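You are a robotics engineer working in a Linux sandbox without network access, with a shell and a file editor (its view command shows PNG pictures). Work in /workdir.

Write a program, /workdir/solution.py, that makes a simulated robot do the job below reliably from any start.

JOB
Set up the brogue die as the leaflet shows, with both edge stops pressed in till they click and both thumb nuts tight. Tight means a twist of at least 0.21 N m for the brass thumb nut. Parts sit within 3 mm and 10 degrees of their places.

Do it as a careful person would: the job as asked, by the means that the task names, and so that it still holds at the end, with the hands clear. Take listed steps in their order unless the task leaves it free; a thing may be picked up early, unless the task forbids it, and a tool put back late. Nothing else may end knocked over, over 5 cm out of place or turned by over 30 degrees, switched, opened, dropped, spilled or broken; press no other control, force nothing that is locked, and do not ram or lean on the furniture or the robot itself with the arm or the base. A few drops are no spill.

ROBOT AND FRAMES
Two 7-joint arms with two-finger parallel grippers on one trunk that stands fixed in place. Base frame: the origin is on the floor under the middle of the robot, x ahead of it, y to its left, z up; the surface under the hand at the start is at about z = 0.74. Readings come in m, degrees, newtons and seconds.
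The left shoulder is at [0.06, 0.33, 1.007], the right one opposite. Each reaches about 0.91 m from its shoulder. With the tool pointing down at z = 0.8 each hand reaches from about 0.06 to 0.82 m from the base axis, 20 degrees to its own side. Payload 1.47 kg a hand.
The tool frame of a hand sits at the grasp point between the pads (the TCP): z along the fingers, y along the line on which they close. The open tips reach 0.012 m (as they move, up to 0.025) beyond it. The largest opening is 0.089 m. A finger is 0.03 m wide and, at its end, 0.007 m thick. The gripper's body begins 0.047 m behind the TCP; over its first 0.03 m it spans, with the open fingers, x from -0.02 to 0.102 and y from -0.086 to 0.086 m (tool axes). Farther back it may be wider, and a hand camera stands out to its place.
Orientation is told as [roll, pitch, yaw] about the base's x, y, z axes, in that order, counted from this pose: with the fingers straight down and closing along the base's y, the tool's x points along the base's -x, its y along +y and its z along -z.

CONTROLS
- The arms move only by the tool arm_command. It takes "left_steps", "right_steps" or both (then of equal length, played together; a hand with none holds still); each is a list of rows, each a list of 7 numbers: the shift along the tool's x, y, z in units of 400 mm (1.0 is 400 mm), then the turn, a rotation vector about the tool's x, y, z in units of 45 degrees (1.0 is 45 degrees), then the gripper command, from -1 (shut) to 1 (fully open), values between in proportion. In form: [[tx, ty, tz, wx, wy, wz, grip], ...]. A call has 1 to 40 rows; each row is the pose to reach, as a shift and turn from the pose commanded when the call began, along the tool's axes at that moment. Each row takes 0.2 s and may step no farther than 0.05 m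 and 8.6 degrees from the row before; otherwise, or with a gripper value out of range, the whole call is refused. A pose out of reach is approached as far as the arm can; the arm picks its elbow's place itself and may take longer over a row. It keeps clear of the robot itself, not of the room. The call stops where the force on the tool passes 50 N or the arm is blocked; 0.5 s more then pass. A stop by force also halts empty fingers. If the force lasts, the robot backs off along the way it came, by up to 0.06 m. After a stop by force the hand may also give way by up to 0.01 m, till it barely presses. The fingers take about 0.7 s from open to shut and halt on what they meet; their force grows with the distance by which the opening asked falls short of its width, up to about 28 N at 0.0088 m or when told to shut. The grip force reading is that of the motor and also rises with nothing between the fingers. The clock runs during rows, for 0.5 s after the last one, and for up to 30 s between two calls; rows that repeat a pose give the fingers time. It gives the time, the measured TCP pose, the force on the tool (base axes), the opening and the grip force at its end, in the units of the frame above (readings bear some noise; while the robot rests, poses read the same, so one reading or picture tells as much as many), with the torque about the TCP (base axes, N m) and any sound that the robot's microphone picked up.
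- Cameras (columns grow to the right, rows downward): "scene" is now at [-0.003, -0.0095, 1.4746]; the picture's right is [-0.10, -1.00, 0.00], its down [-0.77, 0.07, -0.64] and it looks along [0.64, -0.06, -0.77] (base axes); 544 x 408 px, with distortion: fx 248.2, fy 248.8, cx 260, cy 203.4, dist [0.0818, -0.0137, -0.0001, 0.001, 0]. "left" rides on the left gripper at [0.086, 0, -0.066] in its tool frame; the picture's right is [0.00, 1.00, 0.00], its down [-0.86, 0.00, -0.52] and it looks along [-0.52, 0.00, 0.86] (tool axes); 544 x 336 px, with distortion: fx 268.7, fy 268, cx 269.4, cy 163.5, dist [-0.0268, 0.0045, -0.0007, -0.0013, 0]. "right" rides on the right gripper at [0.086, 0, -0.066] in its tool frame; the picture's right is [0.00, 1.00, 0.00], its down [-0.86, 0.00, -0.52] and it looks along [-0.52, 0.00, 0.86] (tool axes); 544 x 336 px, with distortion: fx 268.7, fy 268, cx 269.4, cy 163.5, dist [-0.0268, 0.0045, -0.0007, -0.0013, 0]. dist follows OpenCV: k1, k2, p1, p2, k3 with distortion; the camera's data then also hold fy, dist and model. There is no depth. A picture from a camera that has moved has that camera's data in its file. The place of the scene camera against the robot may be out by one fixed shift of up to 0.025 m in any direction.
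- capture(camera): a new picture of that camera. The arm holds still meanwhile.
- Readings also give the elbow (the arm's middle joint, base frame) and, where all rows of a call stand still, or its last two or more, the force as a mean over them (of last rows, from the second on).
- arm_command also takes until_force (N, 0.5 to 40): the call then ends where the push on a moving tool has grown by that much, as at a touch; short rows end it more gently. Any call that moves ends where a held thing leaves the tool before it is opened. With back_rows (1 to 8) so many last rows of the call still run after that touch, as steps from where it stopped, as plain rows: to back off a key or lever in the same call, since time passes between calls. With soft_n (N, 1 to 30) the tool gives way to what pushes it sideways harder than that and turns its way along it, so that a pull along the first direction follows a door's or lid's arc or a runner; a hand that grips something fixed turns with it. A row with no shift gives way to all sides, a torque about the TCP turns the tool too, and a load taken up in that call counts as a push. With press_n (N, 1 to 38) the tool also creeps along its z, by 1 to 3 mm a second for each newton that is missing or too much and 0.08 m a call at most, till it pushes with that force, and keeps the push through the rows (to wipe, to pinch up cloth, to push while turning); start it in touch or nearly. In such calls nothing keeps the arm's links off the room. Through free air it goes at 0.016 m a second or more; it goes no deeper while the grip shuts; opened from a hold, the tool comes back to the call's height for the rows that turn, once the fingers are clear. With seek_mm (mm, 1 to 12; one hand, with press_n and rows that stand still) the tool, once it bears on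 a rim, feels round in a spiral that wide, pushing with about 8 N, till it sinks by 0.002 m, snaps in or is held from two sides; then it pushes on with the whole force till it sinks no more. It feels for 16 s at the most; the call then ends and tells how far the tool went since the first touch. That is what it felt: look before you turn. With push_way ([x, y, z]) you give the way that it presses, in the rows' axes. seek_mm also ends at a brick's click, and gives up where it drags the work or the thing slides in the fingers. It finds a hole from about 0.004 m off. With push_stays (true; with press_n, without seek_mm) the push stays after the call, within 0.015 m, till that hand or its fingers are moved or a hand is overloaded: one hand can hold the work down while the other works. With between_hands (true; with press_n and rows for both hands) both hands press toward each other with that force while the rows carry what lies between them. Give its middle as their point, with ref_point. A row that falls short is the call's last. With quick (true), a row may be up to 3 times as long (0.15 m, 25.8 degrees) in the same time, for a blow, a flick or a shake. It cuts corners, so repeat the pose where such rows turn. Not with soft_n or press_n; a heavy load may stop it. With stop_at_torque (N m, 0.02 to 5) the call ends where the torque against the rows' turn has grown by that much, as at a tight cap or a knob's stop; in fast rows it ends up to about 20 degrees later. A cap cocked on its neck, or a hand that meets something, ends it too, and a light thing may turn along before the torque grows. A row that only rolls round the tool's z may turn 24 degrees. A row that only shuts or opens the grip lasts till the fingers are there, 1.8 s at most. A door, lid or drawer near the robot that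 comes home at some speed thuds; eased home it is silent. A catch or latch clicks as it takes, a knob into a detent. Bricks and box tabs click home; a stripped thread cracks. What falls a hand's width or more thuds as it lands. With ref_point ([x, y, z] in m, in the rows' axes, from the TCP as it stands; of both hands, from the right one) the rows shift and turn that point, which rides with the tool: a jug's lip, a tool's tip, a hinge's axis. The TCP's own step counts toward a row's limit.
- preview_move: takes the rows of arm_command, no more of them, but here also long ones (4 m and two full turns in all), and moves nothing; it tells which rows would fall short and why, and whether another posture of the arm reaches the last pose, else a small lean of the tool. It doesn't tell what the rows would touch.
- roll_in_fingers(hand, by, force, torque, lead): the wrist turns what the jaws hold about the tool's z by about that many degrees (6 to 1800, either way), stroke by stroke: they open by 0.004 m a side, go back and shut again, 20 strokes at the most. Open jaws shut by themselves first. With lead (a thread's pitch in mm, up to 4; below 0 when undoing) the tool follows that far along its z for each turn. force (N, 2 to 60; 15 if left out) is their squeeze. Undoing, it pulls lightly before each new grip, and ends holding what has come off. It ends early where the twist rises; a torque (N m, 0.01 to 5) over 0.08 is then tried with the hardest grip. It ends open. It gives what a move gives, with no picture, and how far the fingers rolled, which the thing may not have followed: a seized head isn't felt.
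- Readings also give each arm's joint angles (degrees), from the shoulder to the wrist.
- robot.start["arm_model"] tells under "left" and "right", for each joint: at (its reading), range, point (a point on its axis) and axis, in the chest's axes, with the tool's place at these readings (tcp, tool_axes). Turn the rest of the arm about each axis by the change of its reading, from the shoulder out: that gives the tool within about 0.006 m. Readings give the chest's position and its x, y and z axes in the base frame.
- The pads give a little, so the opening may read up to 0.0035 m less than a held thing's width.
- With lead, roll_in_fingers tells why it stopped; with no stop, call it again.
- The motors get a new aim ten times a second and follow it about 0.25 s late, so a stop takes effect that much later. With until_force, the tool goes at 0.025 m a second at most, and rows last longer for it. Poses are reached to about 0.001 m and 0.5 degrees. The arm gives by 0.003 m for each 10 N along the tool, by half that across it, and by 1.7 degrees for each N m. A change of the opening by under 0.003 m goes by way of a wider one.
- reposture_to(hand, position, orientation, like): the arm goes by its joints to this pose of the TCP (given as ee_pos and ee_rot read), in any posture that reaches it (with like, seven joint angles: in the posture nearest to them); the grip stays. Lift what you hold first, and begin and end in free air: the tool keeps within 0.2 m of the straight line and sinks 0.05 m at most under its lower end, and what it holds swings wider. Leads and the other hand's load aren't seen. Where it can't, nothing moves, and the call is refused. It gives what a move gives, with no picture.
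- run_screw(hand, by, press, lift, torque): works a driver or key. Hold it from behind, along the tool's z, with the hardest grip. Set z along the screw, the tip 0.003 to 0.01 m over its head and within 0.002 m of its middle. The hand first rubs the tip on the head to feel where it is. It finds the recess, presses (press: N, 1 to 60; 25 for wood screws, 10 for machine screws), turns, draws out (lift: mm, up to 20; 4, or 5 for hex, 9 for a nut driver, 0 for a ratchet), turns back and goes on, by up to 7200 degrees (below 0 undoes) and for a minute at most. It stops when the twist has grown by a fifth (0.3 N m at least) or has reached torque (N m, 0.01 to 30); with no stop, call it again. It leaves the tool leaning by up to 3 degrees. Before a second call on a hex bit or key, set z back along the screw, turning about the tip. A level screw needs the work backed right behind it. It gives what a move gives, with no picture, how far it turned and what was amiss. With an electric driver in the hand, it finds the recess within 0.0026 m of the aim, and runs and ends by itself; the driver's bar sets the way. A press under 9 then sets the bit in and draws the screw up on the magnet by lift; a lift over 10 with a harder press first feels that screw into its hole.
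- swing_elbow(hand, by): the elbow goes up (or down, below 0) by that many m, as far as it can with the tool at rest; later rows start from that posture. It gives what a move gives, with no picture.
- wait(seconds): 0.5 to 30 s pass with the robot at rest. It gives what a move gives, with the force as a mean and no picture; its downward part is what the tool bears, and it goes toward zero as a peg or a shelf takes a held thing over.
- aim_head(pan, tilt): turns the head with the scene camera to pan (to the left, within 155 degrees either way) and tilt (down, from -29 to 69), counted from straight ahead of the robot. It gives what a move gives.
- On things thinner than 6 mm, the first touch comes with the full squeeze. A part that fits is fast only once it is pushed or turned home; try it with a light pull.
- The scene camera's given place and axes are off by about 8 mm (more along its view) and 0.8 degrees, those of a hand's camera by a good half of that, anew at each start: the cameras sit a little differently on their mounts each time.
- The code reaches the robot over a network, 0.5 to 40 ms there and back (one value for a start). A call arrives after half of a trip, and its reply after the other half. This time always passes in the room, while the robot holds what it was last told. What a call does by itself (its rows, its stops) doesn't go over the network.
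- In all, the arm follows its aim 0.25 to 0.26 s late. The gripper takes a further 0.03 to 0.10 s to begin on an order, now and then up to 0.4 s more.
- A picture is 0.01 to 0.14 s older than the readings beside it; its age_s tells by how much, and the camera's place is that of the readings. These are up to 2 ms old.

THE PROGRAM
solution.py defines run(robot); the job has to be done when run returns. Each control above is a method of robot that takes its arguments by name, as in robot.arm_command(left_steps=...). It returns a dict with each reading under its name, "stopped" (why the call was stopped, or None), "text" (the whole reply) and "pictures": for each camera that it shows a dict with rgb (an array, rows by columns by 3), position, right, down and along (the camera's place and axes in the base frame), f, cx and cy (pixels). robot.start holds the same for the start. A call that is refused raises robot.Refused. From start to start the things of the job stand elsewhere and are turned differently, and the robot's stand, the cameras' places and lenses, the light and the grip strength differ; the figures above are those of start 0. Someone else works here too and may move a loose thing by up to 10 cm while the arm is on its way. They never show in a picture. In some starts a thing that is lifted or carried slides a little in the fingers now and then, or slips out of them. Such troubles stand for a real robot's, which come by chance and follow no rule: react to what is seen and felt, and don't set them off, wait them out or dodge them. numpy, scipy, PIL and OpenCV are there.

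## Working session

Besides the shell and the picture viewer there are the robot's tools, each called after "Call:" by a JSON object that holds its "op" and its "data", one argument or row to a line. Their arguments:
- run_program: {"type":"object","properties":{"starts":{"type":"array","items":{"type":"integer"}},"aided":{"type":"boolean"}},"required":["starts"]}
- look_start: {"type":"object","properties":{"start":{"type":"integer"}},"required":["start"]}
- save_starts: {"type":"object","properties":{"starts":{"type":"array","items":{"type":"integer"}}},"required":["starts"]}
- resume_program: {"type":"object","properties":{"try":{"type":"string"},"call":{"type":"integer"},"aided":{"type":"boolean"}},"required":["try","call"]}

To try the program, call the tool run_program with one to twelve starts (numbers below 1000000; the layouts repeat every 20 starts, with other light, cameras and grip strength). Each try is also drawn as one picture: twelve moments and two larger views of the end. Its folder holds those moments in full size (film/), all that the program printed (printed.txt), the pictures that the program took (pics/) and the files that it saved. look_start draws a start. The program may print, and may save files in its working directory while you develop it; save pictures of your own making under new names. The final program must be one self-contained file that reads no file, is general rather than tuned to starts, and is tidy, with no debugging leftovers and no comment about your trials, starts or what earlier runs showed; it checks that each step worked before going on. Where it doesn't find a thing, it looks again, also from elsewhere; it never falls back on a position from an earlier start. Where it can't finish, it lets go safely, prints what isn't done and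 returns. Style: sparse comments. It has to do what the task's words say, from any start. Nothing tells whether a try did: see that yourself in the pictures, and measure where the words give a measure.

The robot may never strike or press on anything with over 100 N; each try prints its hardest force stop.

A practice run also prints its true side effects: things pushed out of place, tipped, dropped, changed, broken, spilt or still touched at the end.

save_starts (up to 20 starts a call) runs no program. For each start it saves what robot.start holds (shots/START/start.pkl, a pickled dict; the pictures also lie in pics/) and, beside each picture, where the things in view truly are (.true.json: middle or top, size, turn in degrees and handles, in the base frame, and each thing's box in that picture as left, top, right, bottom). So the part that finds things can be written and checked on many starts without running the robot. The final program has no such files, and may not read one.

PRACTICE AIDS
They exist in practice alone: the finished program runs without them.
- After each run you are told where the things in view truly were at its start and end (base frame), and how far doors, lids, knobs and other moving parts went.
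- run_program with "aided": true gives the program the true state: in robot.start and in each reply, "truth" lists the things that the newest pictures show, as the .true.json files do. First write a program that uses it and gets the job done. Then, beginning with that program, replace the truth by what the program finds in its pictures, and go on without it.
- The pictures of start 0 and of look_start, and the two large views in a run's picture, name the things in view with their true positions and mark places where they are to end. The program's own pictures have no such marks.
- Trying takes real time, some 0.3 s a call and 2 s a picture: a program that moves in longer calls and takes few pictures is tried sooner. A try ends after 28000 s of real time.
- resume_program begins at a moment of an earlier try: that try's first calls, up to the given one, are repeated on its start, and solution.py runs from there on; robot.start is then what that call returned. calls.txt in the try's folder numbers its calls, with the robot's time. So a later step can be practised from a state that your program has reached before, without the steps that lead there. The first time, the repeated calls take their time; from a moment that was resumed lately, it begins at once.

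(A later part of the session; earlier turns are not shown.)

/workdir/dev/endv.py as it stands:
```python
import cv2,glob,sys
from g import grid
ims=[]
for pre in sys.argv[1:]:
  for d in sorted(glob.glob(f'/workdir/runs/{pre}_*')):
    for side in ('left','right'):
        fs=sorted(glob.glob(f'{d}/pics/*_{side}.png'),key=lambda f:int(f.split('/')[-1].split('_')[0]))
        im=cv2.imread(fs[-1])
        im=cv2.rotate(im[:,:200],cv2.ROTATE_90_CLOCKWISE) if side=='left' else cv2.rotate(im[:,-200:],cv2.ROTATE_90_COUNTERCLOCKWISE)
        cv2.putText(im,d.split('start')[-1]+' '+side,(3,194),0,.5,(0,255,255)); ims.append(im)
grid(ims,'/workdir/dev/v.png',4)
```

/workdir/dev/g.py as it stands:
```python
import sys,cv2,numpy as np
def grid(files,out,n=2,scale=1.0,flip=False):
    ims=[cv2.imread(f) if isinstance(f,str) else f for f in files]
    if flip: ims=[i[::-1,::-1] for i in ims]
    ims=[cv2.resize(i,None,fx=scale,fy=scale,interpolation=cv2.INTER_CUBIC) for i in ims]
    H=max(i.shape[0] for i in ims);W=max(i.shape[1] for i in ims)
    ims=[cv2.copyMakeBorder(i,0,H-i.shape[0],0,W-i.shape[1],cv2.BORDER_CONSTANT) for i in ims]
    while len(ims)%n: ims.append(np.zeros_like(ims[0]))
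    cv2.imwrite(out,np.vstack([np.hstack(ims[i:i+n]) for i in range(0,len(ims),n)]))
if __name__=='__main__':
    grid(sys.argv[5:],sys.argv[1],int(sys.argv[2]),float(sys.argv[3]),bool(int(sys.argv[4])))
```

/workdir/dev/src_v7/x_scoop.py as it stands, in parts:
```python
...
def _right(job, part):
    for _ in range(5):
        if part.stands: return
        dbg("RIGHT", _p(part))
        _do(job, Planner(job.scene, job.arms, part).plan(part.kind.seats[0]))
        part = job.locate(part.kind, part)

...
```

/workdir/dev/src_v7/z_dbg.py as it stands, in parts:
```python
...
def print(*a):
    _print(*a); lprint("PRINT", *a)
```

View /workdir/dev/v.png

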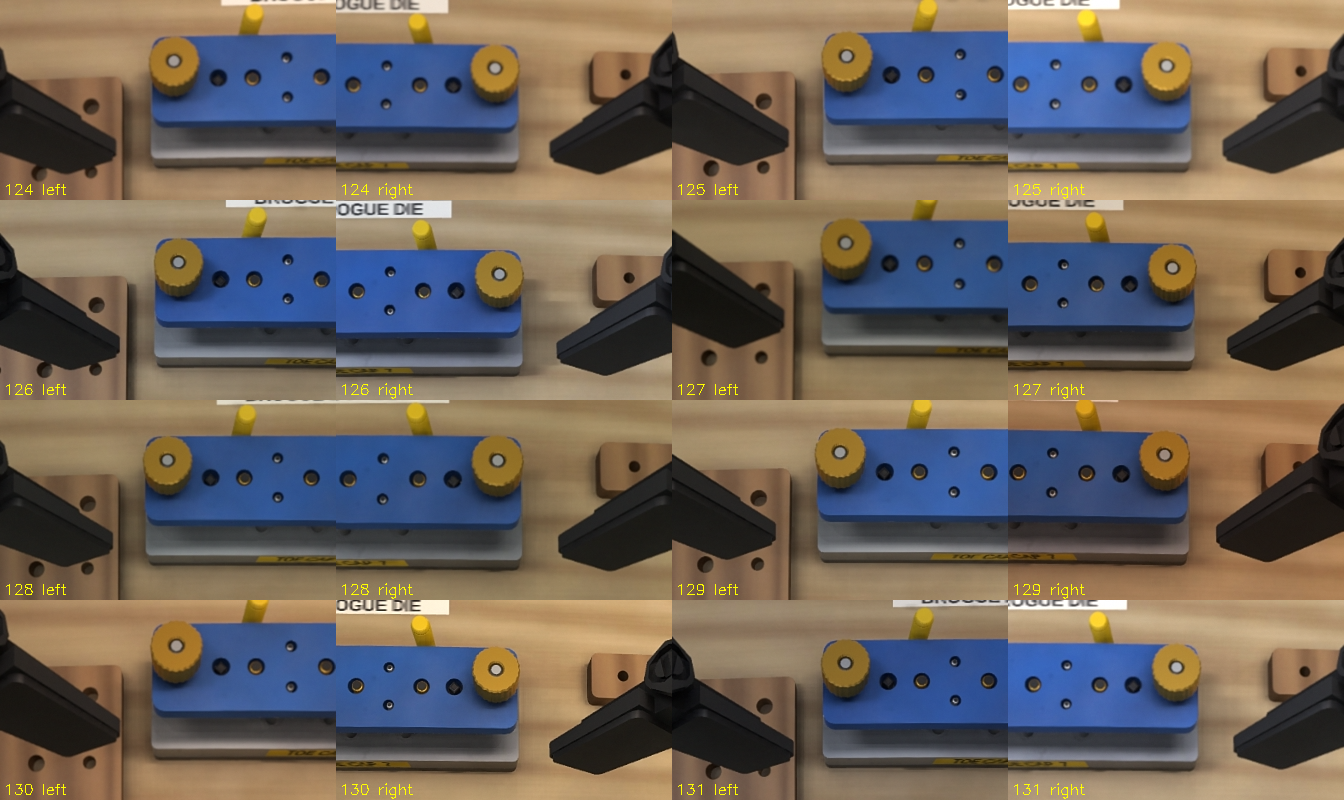

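Call:
{"op": "run_program", "data": {
  "starts": [132,133,134,135]
}}

```text
start 132: the program ran to its end; ended at 1413 s after 505 calls; force stops 0; side effects: none; picture: runs/033_start132/film.png
truly, at the start (base frame, m): large punch middle [0.54, 0.244, 0.778], turned -90.0 degrees; large punch middle [0.595, 0.2, 0.778], turned -90.0 degrees; large punch middle [0.65, 0.288, 0.778], turned -90.0 degrees; large punch middle [0.65, 0.156, 0.778], turned -90.0 degrees; small punch middle [0.54, 0.288, 0.778], turned -90.0 degrees; small punch middle [0.54, 0.2, 0.778], turned -90.0 degrees; small punch middle [0.595, 0.244, 0.778], turned -90.0 degrees; small punch middle [0.595, 0.156, 0.778], turned -90.0 degrees; small punch middle [0.65, 0.244, 0.778], turned -90.0 degrees; small punch middle [0.65, 0.2, 0.778], turned -90.0 degrees; diamond punch middle [0.54, 0.156, 0.778], turned -90.0 degrees; diamond punch middle [0.595, 0.288, 0.778], turned -90.0 degrees; blue stripper plate middle [0.515, -0.03, 0.768], turned -90.0 degrees; red rubber spring middle [0.434, -0.084, 0.754], turned 173.0 degrees; brass thumb nut middle [0.602, -0.229, 0.762], turned -134.0 degrees; yellow edge stop middle [0.68, -0.258, 0.781], turned -90.0 degrees
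truly, at the end (base frame, m): large punch middle [0.635, 0.035, 0.786], turned -91.0 degrees; large punch middle [0.634, -0.008, 0.786], turned -78.0 degrees; small punch middle [0.647, -0.03, 0.786], turned -146.0 degrees; small punch middle [0.648, 0.013, 0.786], turned -135.0 degrees; small punch middle [0.622, 0.014, 0.786], turned -88.0 degrees; small punch middle [0.622, -0.03, 0.786], turned -134.0 degrees; diamond punch middle [0.635, 0.058, 0.786], turned -135.0 degrees; blue stripper plate middle [0.635, -0.03, 0.808], turned -90.0 degrees; brass thumb nut middle [0.634, -0.146, 0.82], turned -160.0 degrees; yellow edge stop middle [0.672, 0.036, 0.792], turned -90.0 degrees; brass thumb nut middle [0.635, 0.086, 0.82], turned 108.0 degrees; black heel top piece middle [0.508, -0.457, 0.759], turned 0.0 degrees; orange heel lift middle [0.503, -0.538, 0.758], turned 0.0 degrees; left-foot cork filler middle [0.614, -0.456, 0.757], turned 0.0 degrees; cream heel lift middle [0.583, -0.538, 0.758], turned 0.0 degrees; left-foot parts board middle [0.625, -0.556, 0.747], turned -90.0 degrees
The die is set up: punches in, edge stops clicked, plate on its springs, thumb nuts tight.

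start 133: the program ran to its end; ended at 1425 s after 517 calls; force stops 0; side effects: none; picture: runs/033_start133/film.png
truly, at the start (base frame, m): large punch middle [0.54, 0.194, 0.778], turned -90.0 degrees; large punch middle [0.595, 0.15, 0.778], turned -90.0 degrees; large punch middle [0.65, 0.238, 0.778], turned -90.0 degrees; large punch middle [0.65, 0.106, 0.778], turned -90.0 degrees; small punch middle [0.54, 0.238, 0.778], turned -90.0 degrees; small punch middle [0.54, 0.15, 0.778], turned -90.0 degrees; small punch middle [0.595, 0.194, 0.778], turned -90.0 degrees; small punch middle [0.595, 0.106, 0.778], turned -90.0 degrees; small punch middle [0.65, 0.194, 0.778], turned -90.0 degrees; small punch middle [0.65, 0.15, 0.778], turned -90.0 degrees; diamond punch middle [0.54, 0.106, 0.778], turned -90.0 degrees; diamond punch middle [0.595, 0.238, 0.778], turned -90.0 degrees; blue stripper plate middle [0.515, -0.08, 0.768], turned -90.0 degrees; red rubber spring middle [0.496, -0.305, 0.768], turned -41.0 degrees; red rubber spring middle [0.442, -0.346, 0.754], turned -157.0 degrees; brass thumb nut middle [0.426, -0.013, 0.748], turned -104.0 degrees
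truly, at the end (base frame, m): large punch middle [0.635, -0.014, 0.786], turned -79.0 degrees; large punch middle [0.634, -0.059, 0.786], turned -123.0 degrees; small punch middle [0.647, -0.036, 0.786], turned -135.0 degrees; small punch middle [0.622, -0.036, 0.786], turned -136.0 degrees; small punch middle [0.621, -0.08, 0.786], turned -127.0 degrees; diamond punch middle [0.635, 0.008, 0.786], turned -135.0 degrees; blue stripper plate middle [0.634, -0.08, 0.808], turned -90.0 degrees; brass thumb nut middle [0.635, 0.035, 0.82], turned -70.0 degrees; yellow edge stop middle [0.672, -0.015, 0.792], turned -90.0 degrees; brass thumb nut middle [0.634, -0.196, 0.82], turned -143.0 degrees; black heel top piece middle [0.508, -0.507, 0.759], turned 0.0 degrees; orange heel lift middle [0.503, -0.588, 0.758], turned 0.0 degrees; left-foot cork filler middle [0.614, -0.506, 0.757], turned 0.0 degrees; cream heel lift middle [0.583, -0.588, 0.758], turned 0.0 degrees; left-foot parts board middle [0.625, -0.606, 0.747], turned -90.0 degrees; red heel lift middle [0.668, -0.588, 0.758], turned 0.0 degrees
The die is set up: punches in, edge stops clicked, plate on its springs, thumb nuts tight.

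start 134: the program ran to its end; ended at 1400 s after 491 calls; force stops 0; side effects: none; picture: runs/033_start134/film.png
truly, at the start (base frame, m): large punch middle [0.54, 0.244, 0.778], turned -90.0 degrees; large punch middle [0.595, 0.2, 0.778], turned -90.0 degrees; large punch middle [0.65, 0.288, 0.778], turned -90.0 degrees; large punch middle [0.65, 0.156, 0.778], turned -90.0 degrees; small punch middle [0.54, 0.288, 0.778], turned -90.0 degrees; small punch middle [0.54, 0.2, 0.778], turned -90.0 degrees; small punch middle [0.595, 0.244, 0.778], turned -90.0 degrees; small punch middle [0.595, 0.156, 0.778], turned -90.0 degrees; small punch middle [0.65, 0.244, 0.778], turned -90.0 degrees; small punch middle [0.65, 0.2, 0.778], turned -90.0 degrees; diamond punch middle [0.54, 0.156, 0.778], turned -90.0 degrees; diamond punch middle [0.595, 0.288, 0.778], turned -90.0 degrees; blue stripper plate middle [0.515, -0.03, 0.768], turned -90.0 degrees; red rubber spring middle [0.748, -0.132, 0.768], turned -162.0 degrees; red rubber spring middle [0.452, -0.288, 0.754], turned -60.0 degrees; brass thumb nut middle [0.48, -0.342, 0.762], turned -76.0 degrees
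truly, at the end (base frame, m): large punch middle [0.635, 0.036, 0.786], turned -90.0 degrees; large punch middle [0.635, -0.009, 0.786], turned -78.0 degrees; small punch middle [0.648, -0.03, 0.786], turned -144.0 degrees; small punch middle [0.648, 0.013, 0.786], turned -136.0 degrees; small punch middle [0.622, 0.014, 0.786], turned -91.0 degrees; small punch middle [0.622, -0.03, 0.786], turned -130.0 degrees; diamond punch middle [0.635, 0.058, 0.786], turned -135.0 degrees; blue stripper plate middle [0.635, -0.031, 0.808], turned -90.0 degrees; brass thumb nut middle [0.634, -0.147, 0.82], turned 13.0 degrees; yellow edge stop middle [0.672, 0.035, 0.792], turned -90.0 degrees; brass thumb nut middle [0.635, 0.085, 0.82], turned 167.0 degrees; black heel top piece middle [0.507, -0.457, 0.759], turned 0.0 degrees; orange heel lift middle [0.503, -0.538, 0.758], turned 0.0 degrees; left-foot cork filler middle [0.613, -0.457, 0.757], turned 0.0 degrees; cream heel lift middle [0.583, -0.538, 0.758], turned 0.0 degrees; left-foot parts board middle [0.625, -0.557, 0.747], turned -90.0 degrees
The die is set up: punches in, edge stops clicked, plate on its springs, thumb nuts tight.

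start 135: the program ran to its end; ended at 1510 s after 524 calls; force stops 0; side effects: none; picture: runs/033_start135/film.png
truly, at the start (base frame, m): large punch middle [0.59, 0.194, 0.778], turned -90.0 degrees; large punch middle [0.645, 0.15, 0.778], turned -90.0 degrees; large punch middle [0.7, 0.238, 0.778], turned -90.0 degrees; large punch middle [0.7, 0.106, 0.778], turned -90.0 degrees; small punch middle [0.59, 0.238, 0.778], turned -90.0 degrees; small punch middle [0.59, 0.15, 0.778], turned -90.0 degrees; small punch middle [0.645, 0.194, 0.778], turned -90.0 degrees; small punch middle [0.645, 0.106, 0.778], turned -90.0 degrees; small punch middle [0.7, 0.194, 0.778], turned -90.0 degrees; small punch middle [0.7, 0.15, 0.778], turned -90.0 degrees; diamond punch middle [0.59, 0.106, 0.778], turned -90.0 degrees; diamond punch middle [0.645, 0.238, 0.778], turned -90.0 degrees; blue stripper plate middle [0.565, -0.08, 0.768], turned -90.0 degrees; red rubber spring middle [0.551, -0.385, 0.768], turned -54.0 degrees; red rubber spring middle [0.696, -0.388, 0.768], turned -172.0 degrees; brass thumb nut middle [0.796, -0.079, 0.762], turned -177.0 degrees
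truly, at the end (base frame, m): large punch middle [0.685, -0.014, 0.786], turned -79.0 degrees; large punch middle [0.684, -0.058, 0.786], turned -78.0 degrees; small punch middle [0.697, -0.08, 0.786], turned -137.0 degrees; small punch middle [0.697, -0.036, 0.786], turned -124.0 degrees; small punch middle [0.672, -0.035, 0.786], turned -85.0 degrees; small punch middle [0.672, -0.079, 0.786], turned -124.0 degrees; diamond punch middle [0.685, 0.009, 0.786], turned -137.0 degrees; blue stripper plate middle [0.684, -0.079, 0.808], turned -90.0 degrees; brass thumb nut middle [0.685, 0.036, 0.82], turned -174.0 degrees; yellow edge stop middle [0.722, -0.014, 0.792], turned -90.0 degrees; brass thumb nut middle [0.684, -0.196, 0.82], turned -58.0 degrees; black heel top piece middle [0.558, -0.507, 0.759], turned 0.0 degrees; orange heel lift middle [0.553, -0.588, 0.758], turned 0.0 degrees; left-foot cork filler middle [0.664, -0.506, 0.757], turned 0.0 degrees; cream heel lift middle [0.633, -0.588, 0.758], turned 0.0 degrees
The die is set up: punches in, edge stops clicked, plate on its springs, thumb nuts tight.
```

Call:
{"op": "run_program", "data": {
  "starts": [136,137,138,139]
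}}

```text
start 136: the program ran to its end; ended at 1532 s after 595 calls; force stops 0; side effects: none; picture: runs/034_start136/film.png
truly, at the start (base frame, m): large punch middle [0.59, 0.294, 0.778], turned -90.0 degrees; large punch middle [0.645, 0.25, 0.778], turned -90.0 degrees; large punch middle [0.7, 0.338, 0.778], turned -90.0 degrees; large punch middle [0.7, 0.206, 0.778], turned -90.0 degrees; small punch middle [0.59, 0.338, 0.778], turned -90.0 degrees; small punch middle [0.59, 0.25, 0.778], turned -90.0 degrees; small punch middle [0.645, 0.294, 0.778], turned -90.0 degrees; small punch middle [0.645, 0.206, 0.778], turned -90.0 degrees; small punch middle [0.7, 0.294, 0.778], turned -90.0 degrees; small punch middle [0.7, 0.25, 0.778], turned -90.0 degrees; diamond punch middle [0.59, 0.206, 0.778], turned -90.0 degrees; diamond punch middle [0.645, 0.338, 0.778], turned -90.0 degrees; blue stripper plate middle [0.565, 0.02, 0.768], turned -90.0 degrees; red rubber spring middle [0.488, -0.246, 0.75], turned -91.0 degrees; red rubber spring middle [0.775, -0.167, 0.768], turned 78.0 degrees; brass thumb nut middle [0.786, -0.245, 0.762], turned -51.0 degrees
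truly, at the end (base frame, m): large punch middle [0.685, 0.086, 0.786], turned -92.0 degrees; large punch middle [0.685, 0.042, 0.786], turned -79.0 degrees; small punch middle [0.698, 0.064, 0.786], turned -91.0 degrees; small punch middle [0.672, 0.064, 0.786], turned -90.0 degrees; small punch middle [0.672, 0.02, 0.786], turned -101.0 degrees; diamond punch middle [0.686, 0.108, 0.786], turned -135.0 degrees; blue stripper plate middle [0.685, 0.021, 0.808], turned -90.0 degrees; brass thumb nut middle [0.684, -0.096, 0.82], turned -70.0 degrees; yellow edge stop middle [0.722, 0.086, 0.792], turned -105.0 degrees; brass thumb nut middle [0.686, 0.136, 0.82], turned 47.0 degrees; black heel top piece middle [0.558, -0.407, 0.759], turned 0.0 degrees; orange heel lift middle [0.553, -0.488, 0.758], turned 0.0 degrees; cream heel lift middle [0.633, -0.488, 0.758], turned 0.0 degrees; left-foot cork filler middle [0.664, -0.406, 0.757], turned 0.0 degrees; left-foot parts board middle [0.675, -0.506, 0.747], turned -90.0 degrees
small punch: it slipped out of the fingers; looking again
The die is set up: punches in, edge stops clicked, plate on its springs, thumb nuts tight.

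start 137: the program ran to its end; ended at 1380 s after 509 calls; force stops 0; side effects: none; picture: runs/034_start137/film.png
truly, at the start (base frame, m): large punch middle [0.59, 0.244, 0.778], turned -90.0 degrees; large punch middle [0.645, 0.2, 0.778], turned -90.0 degrees; large punch middle [0.7, 0.288, 0.778], turned -90.0 degrees; large punch middle [0.7, 0.156, 0.778], turned -90.0 degrees; small punch middle [0.59, 0.288, 0.778], turned -90.0 degrees; small punch middle [0.59, 0.2, 0.778], turned -90.0 degrees; small punch middle [0.645, 0.244, 0.778], turned -90.0 degrees; small punch middle [0.645, 0.156, 0.778], turned -90.0 degrees; small punch middle [0.7, 0.244, 0.778], turned -90.0 degrees; small punch middle [0.7, 0.2, 0.778], turned -90.0 degrees; diamond punch middle [0.59, 0.156, 0.778], turned -90.0 degrees; diamond punch middle [0.645, 0.288, 0.778], turned -90.0 degrees; blue stripper plate middle [0.565, -0.03, 0.768], turned -90.0 degrees; red rubber spring middle [0.802, -0.277, 0.768], turned -63.0 degrees; brass thumb nut middle [0.79, -0.061, 0.762], turned -93.0 degrees; yellow edge stop middle [0.73, -0.258, 0.781], turned -90.0 degrees
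truly, at the end (base frame, m): large punch middle [0.685, 0.035, 0.786], turned -90.0 degrees; large punch middle [0.684, -0.008, 0.786], turned -78.0 degrees; small punch middle [0.698, 0.013, 0.786], turned -90.0 degrees; small punch middle [0.672, 0.013, 0.786], turned -90.0 degrees; small punch middle [0.672, -0.03, 0.786], turned -79.0 degrees; diamond punch middle [0.685, 0.057, 0.786], turned -135.0 degrees; blue stripper plate middle [0.685, -0.031, 0.808], turned -90.0 degrees; brass thumb nut middle [0.685, 0.085, 0.82], turned -105.0 degrees; yellow edge stop middle [0.722, 0.035, 0.792], turned -90.0 degrees; brass thumb nut middle [0.684, -0.147, 0.82], turned 146.0 degrees; black heel top piece middle [0.558, -0.457, 0.759], turned 0.0 degrees; orange heel lift middle [0.553, -0.538, 0.758], turned 0.0 degrees; left-foot cork filler middle [0.664, -0.456, 0.757], turned 0.0 degrees; cream heel lift middle [0.633, -0.538, 0.758], turned 0.0 degrees; left-foot parts board middle [0.675, -0.556, 0.747], turned -90.0 degrees
large punch: it slipped out of the fingers; looking again
The die is set up: punches in, edge stops clicked, plate on its springs, thumb nuts tight.

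start 138: the program ran to its end; ended at 1386 s after 503 calls; force stops 0; side effects: none; picture: runs/034_start138/film.png
truly, at the start (base frame, m): large punch middle [0.59, 0.144, 0.778], turned -90.0 degrees; large punch middle [0.645, 0.1, 0.778], turned -90.0 degrees; large punch middle [0.7, 0.188, 0.778], turned -90.0 degrees; large punch middle [0.7, 0.056, 0.778], turned -90.0 degrees; small punch middle [0.59, 0.188, 0.778], turned -90.0 degrees; small punch middle [0.59, 0.1, 0.778], turned -90.0 degrees; small punch middle [0.645, 0.144, 0.778], turned -90.0 degrees; small punch middle [0.645, 0.056, 0.778], turned -90.0 degrees; small punch middle [0.7, 0.144, 0.778], turned -90.0 degrees; small punch middle [0.7, 0.1, 0.778], turned -90.0 degrees; diamond punch middle [0.59, 0.056, 0.778], turned -90.0 degrees; diamond punch middle [0.645, 0.188, 0.778], turned -90.0 degrees; blue stripper plate middle [0.565, -0.13, 0.768], turned -90.0 degrees; red rubber spring middle [0.764, -0.378, 0.768], turned 118.0 degrees; red rubber spring middle [0.801, -0.182, 0.768], turned 105.0 degrees; brass thumb nut middle [0.53, -0.356, 0.762], turned -107.0 degrees
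truly, at the end (base frame, m): large punch middle [0.685, -0.152, 0.786], turned -124.0 degrees; large punch middle [0.685, -0.064, 0.786], turned -79.0 degrees; large punch middle [0.685, -0.108, 0.786], turned -123.0 degrees; small punch middle [0.698, -0.13, 0.786], turned -148.0 degrees; small punch middle [0.698, -0.086, 0.786], turned -122.0 degrees; small punch middle [0.672, -0.085, 0.786], turned -124.0 degrees; small punch middle [0.672, -0.129, 0.786], turned -137.0 degrees; diamond punch middle [0.685, -0.042, 0.786], turned -136.0 degrees; blue stripper plate middle [0.685, -0.129, 0.808], turned -90.0 degrees; brass thumb nut middle [0.686, -0.014, 0.82], turned -177.0 degrees; brass thumb nut middle [0.684, -0.246, 0.82], turned 20.0 degrees; black heel top piece middle [0.558, -0.557, 0.759], turned 0.0 degrees; orange heel lift middle [0.553, -0.638, 0.758], turned 0.0 degrees; left-foot cork filler middle [0.664, -0.556, 0.757], turned 0.0 degrees; cream heel lift middle [0.633, -0.638, 0.758], turned 0.0 degrees
The die is set up: punches in, edge stops clicked, plate on its springs, thumb nuts tight.

start 139: the program ran to its end; ended at 1548 s after 554 calls; force stops 0; side effects: none; picture: runs/034_start139/film.png
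truly, at the start (base frame, m): large punch middle [0.59, 0.244, 0.778], turned -90.0 degrees; large punch middle [0.645, 0.2, 0.778], turned -90.0 degrees; large punch middle [0.7, 0.288, 0.778], turned -90.0 degrees; large punch middle [0.7, 0.156, 0.778], turned -90.0 degrees; small punch middle [0.59, 0.288, 0.778], turned -90.0 degrees; small punch middle [0.59, 0.2, 0.778], turned -90.0 degrees; small punch middle [0.645, 0.244, 0.778], turned -90.0 degrees; small punch middle [0.645, 0.156, 0.778], turned -90.0 degrees; small punch middle [0.7, 0.244, 0.778], turned -90.0 degrees; small punch middle [0.7, 0.2, 0.778], turned -90.0 degrees; diamond punch middle [0.59, 0.156, 0.778], turned -90.0 degrees; diamond punch middle [0.645, 0.288, 0.778], turned -90.0 degrees; blue stripper plate middle [0.565, -0.03, 0.768], turned -90.0 degrees; red rubber spring middle [0.484, -0.36, 0.75], turned 91.0 degrees; red rubber spring middle [0.563, -0.213, 0.768], turned -160.0 degrees; brass thumb nut middle [0.666, -0.379, 0.762], turned -129.0 degrees
truly, at the end (base frame, m): large punch middle [0.686, 0.036, 0.786], turned -90.0 degrees; large punch middle [0.686, -0.008, 0.786], turned -79.0 degrees; small punch middle [0.699, 0.014, 0.786], turned -91.0 degrees; small punch middle [0.673, 0.014, 0.786], turned -80.0 degrees; small punch middle [0.672, -0.03, 0.786], turned -81.0 degrees; diamond punch middle [0.686, 0.058, 0.786], turned -136.0 degrees; blue stripper plate middle [0.685, -0.03, 0.808], turned -90.0 degrees; brass thumb nut middle [0.684, -0.146, 0.82], turned -144.0 degrees; yellow edge stop middle [0.723, 0.036, 0.792], turned -90.0 degrees; brass thumb nut middle [0.686, 0.086, 0.82], turned 84.0 degrees; black heel top piece middle [0.557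, -0.457, 0.759], turned 0.0 degrees; orange heel lift middle [0.553, -0.538, 0.758], turned 0.0 degrees; left-foot cork filler middle [0.663, -0.457, 0.757], turned 0.0 degrees; cream heel lift middle [0.633, -0.538, 0.758], turned 0.0 degrees; left-foot parts board middle [0.675, -0.557, 0.747], turned -90.0 degrees
The die is set up: punches in, edge stops clicked, plate on its springs, thumb nuts tight.
```

```bash
cd /workdir/dev; python endv.py 033 034; cmp ../solution.py final_v7.py && echo same; cat ../runs/03[0-4]_*/printed.txt | sort | uniq -c; grep -l slipped ../runs/03[0-4]_*/printed.txt | wc -l; grep -n "#" ../solution.py; grep -n -i "start [0-9]\|trial\|earlier\|debug\|practice\|truth" ../solution.py; sed -n '/^def run/,$p' ../solution.py
```

```text
same
     20 The die is set up: punches in, edge stops clicked, plate on its springs, thumb nuts tight.
      2 diamond punch: it slipped out of the fingers; looking again
      3 large punch: it slipped out of the fingers; looking again
      2 small punch: it slipped out of the fingers; looking again
      1 thumb nut: it is no longer where it was; looking again
      1 thumb nut: it slipped out of the fingers; looking again
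7
29:# The kit in mm, from the middle of the die's top face; x points away from the robot.
41:# Fixed blocks: x range, y range, top.
53:    profile: tuple       # (height, half width) from the foot up
54:    anchors: tuple       # heights at which it is gripped: standing, lying
55:    bite: float          # how far the fingers reach past that point
57:    headings: tuple = (0,)           # of the hand at the seat, against the die
58:    leans: tuple = (35, 30, 40, 25)  # of the hand at the seat, the best first
59:    entry: float = 0     # height of its foot where it first meets its seat
60:    depth: float = 9     # how far it is led in from there
61:    snag: float = 5      # how far it must get to be past all on which it can catch
62:    home: float = -14.5  # height of its foot once seated
63:    store: tuple = ()    # the holes of the rack or holder that are made for it
64:    socket: float = 8    # how deep those are
65:    flats: int = 0       # angle between the ways in which it can be gripped, if it is not round
66:    fringe: float = 0    # width of the dark rim that does not show its colour
195:    frame: Frame          # at its foot, z along its axis
196:    state: str = "loose"  # or "stored", "seated"
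420:        # Against a cold ground the blurred rim is too pale to count by itself.
423:    # On wood only the hue counts, as a shadow would pass for a part.
511:        self.misses = []  # parts as they were believed to lie when the fingers missed them
512:        self.clutter = np.zeros((0, 3))  # holes, labels and shadows that look like steel
513:        self.at_first = []  # finders of steel and black parts on the pictures taken before any was moved
619:        # Side faces are dark, and the die's front bears a yellow label.
920:        self.load = None  # the held part's foot in the tool frame
1146:    spun: Frame      # the part's frame, turned about its axis to face the hand
1147:    target: Frame    # that frame where the part first meets its new place
1148:    hold: Frame      # the hand in that frame
1152:    purpose: str     # "seat", "store", "lay" or "shift"
1260:                # The seats of punches and stops leave less room than the margins ask for.
1341:        # Only steep faces push; a flat one would ride up on the part.
464:        trials = start + random.normal(size=(100, len(start))) * spread
465:        trials[0] = start
466:        elite = trials[np.argsort(rate(trials))[-10:]]
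866:    def rate(trials):
867:        return np.array([overlap(v) for v in trials])
def run(robot):
    job = Job(robot)
    try:
        job.work()
        print("The die is set up: punches in, edge stops clicked, plate on its springs, thumb nuts tight.")
    except (Failed, Mishap, robot.Refused) as trouble:
        left = [kind.name for kind in LEAFLET_ORDER if kind not in job.done] + ["tightening the thumb nuts"]
        print(f"Stopped: {trouble}. Not done: {', '.join(left)}.")
    for arm in job.arms:
        with suppress(Mishap, robot.Refused):
            arm.stand_down()
```

View /workdir/dev/v.png

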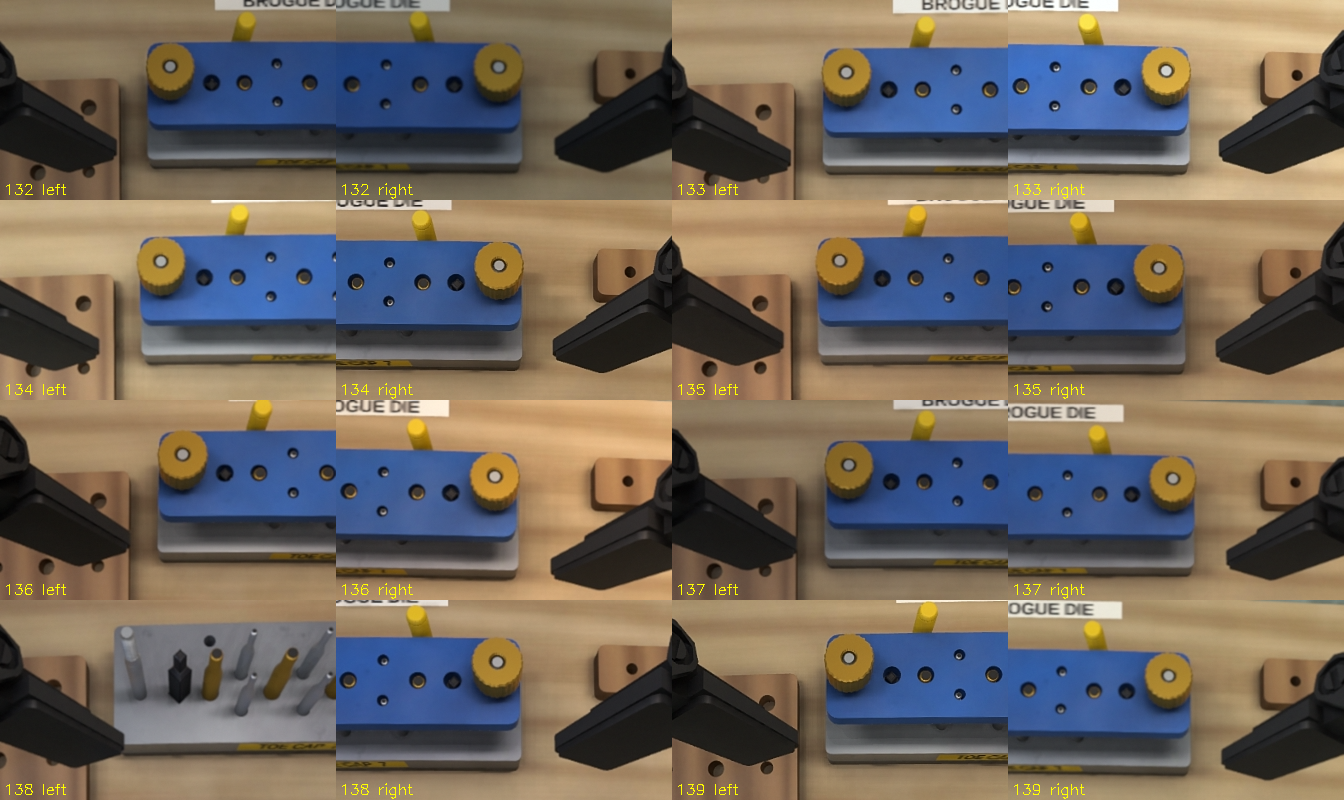

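```bash
cd /workdir/dev; python - <<'E'
import cv2,glob
from g import grid
fs=sorted(glob.glob('/workdir/runs/034_start138/pics/*_right.png'),key=lambda f:int(f.split('/')[-1].split('_')[0]))[-3:]
print(fs)
grid([cv2.rotate(cv2.imread(f)[:,-220:],cv2.ROTATE_90_COUNTERCLOCKWISE) for f in fs],'/workdir/dev/v.png',3)
E
```

```text
['/workdir/runs/034_start138/pics/505_right.png', '/workdir/runs/034_start138/pics/551_right.png', '/workdir/runs/034_start138/pics/560_right.png']
```

View /workdir/dev/v.png

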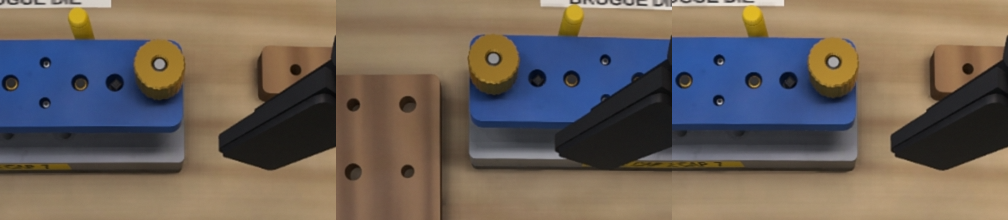

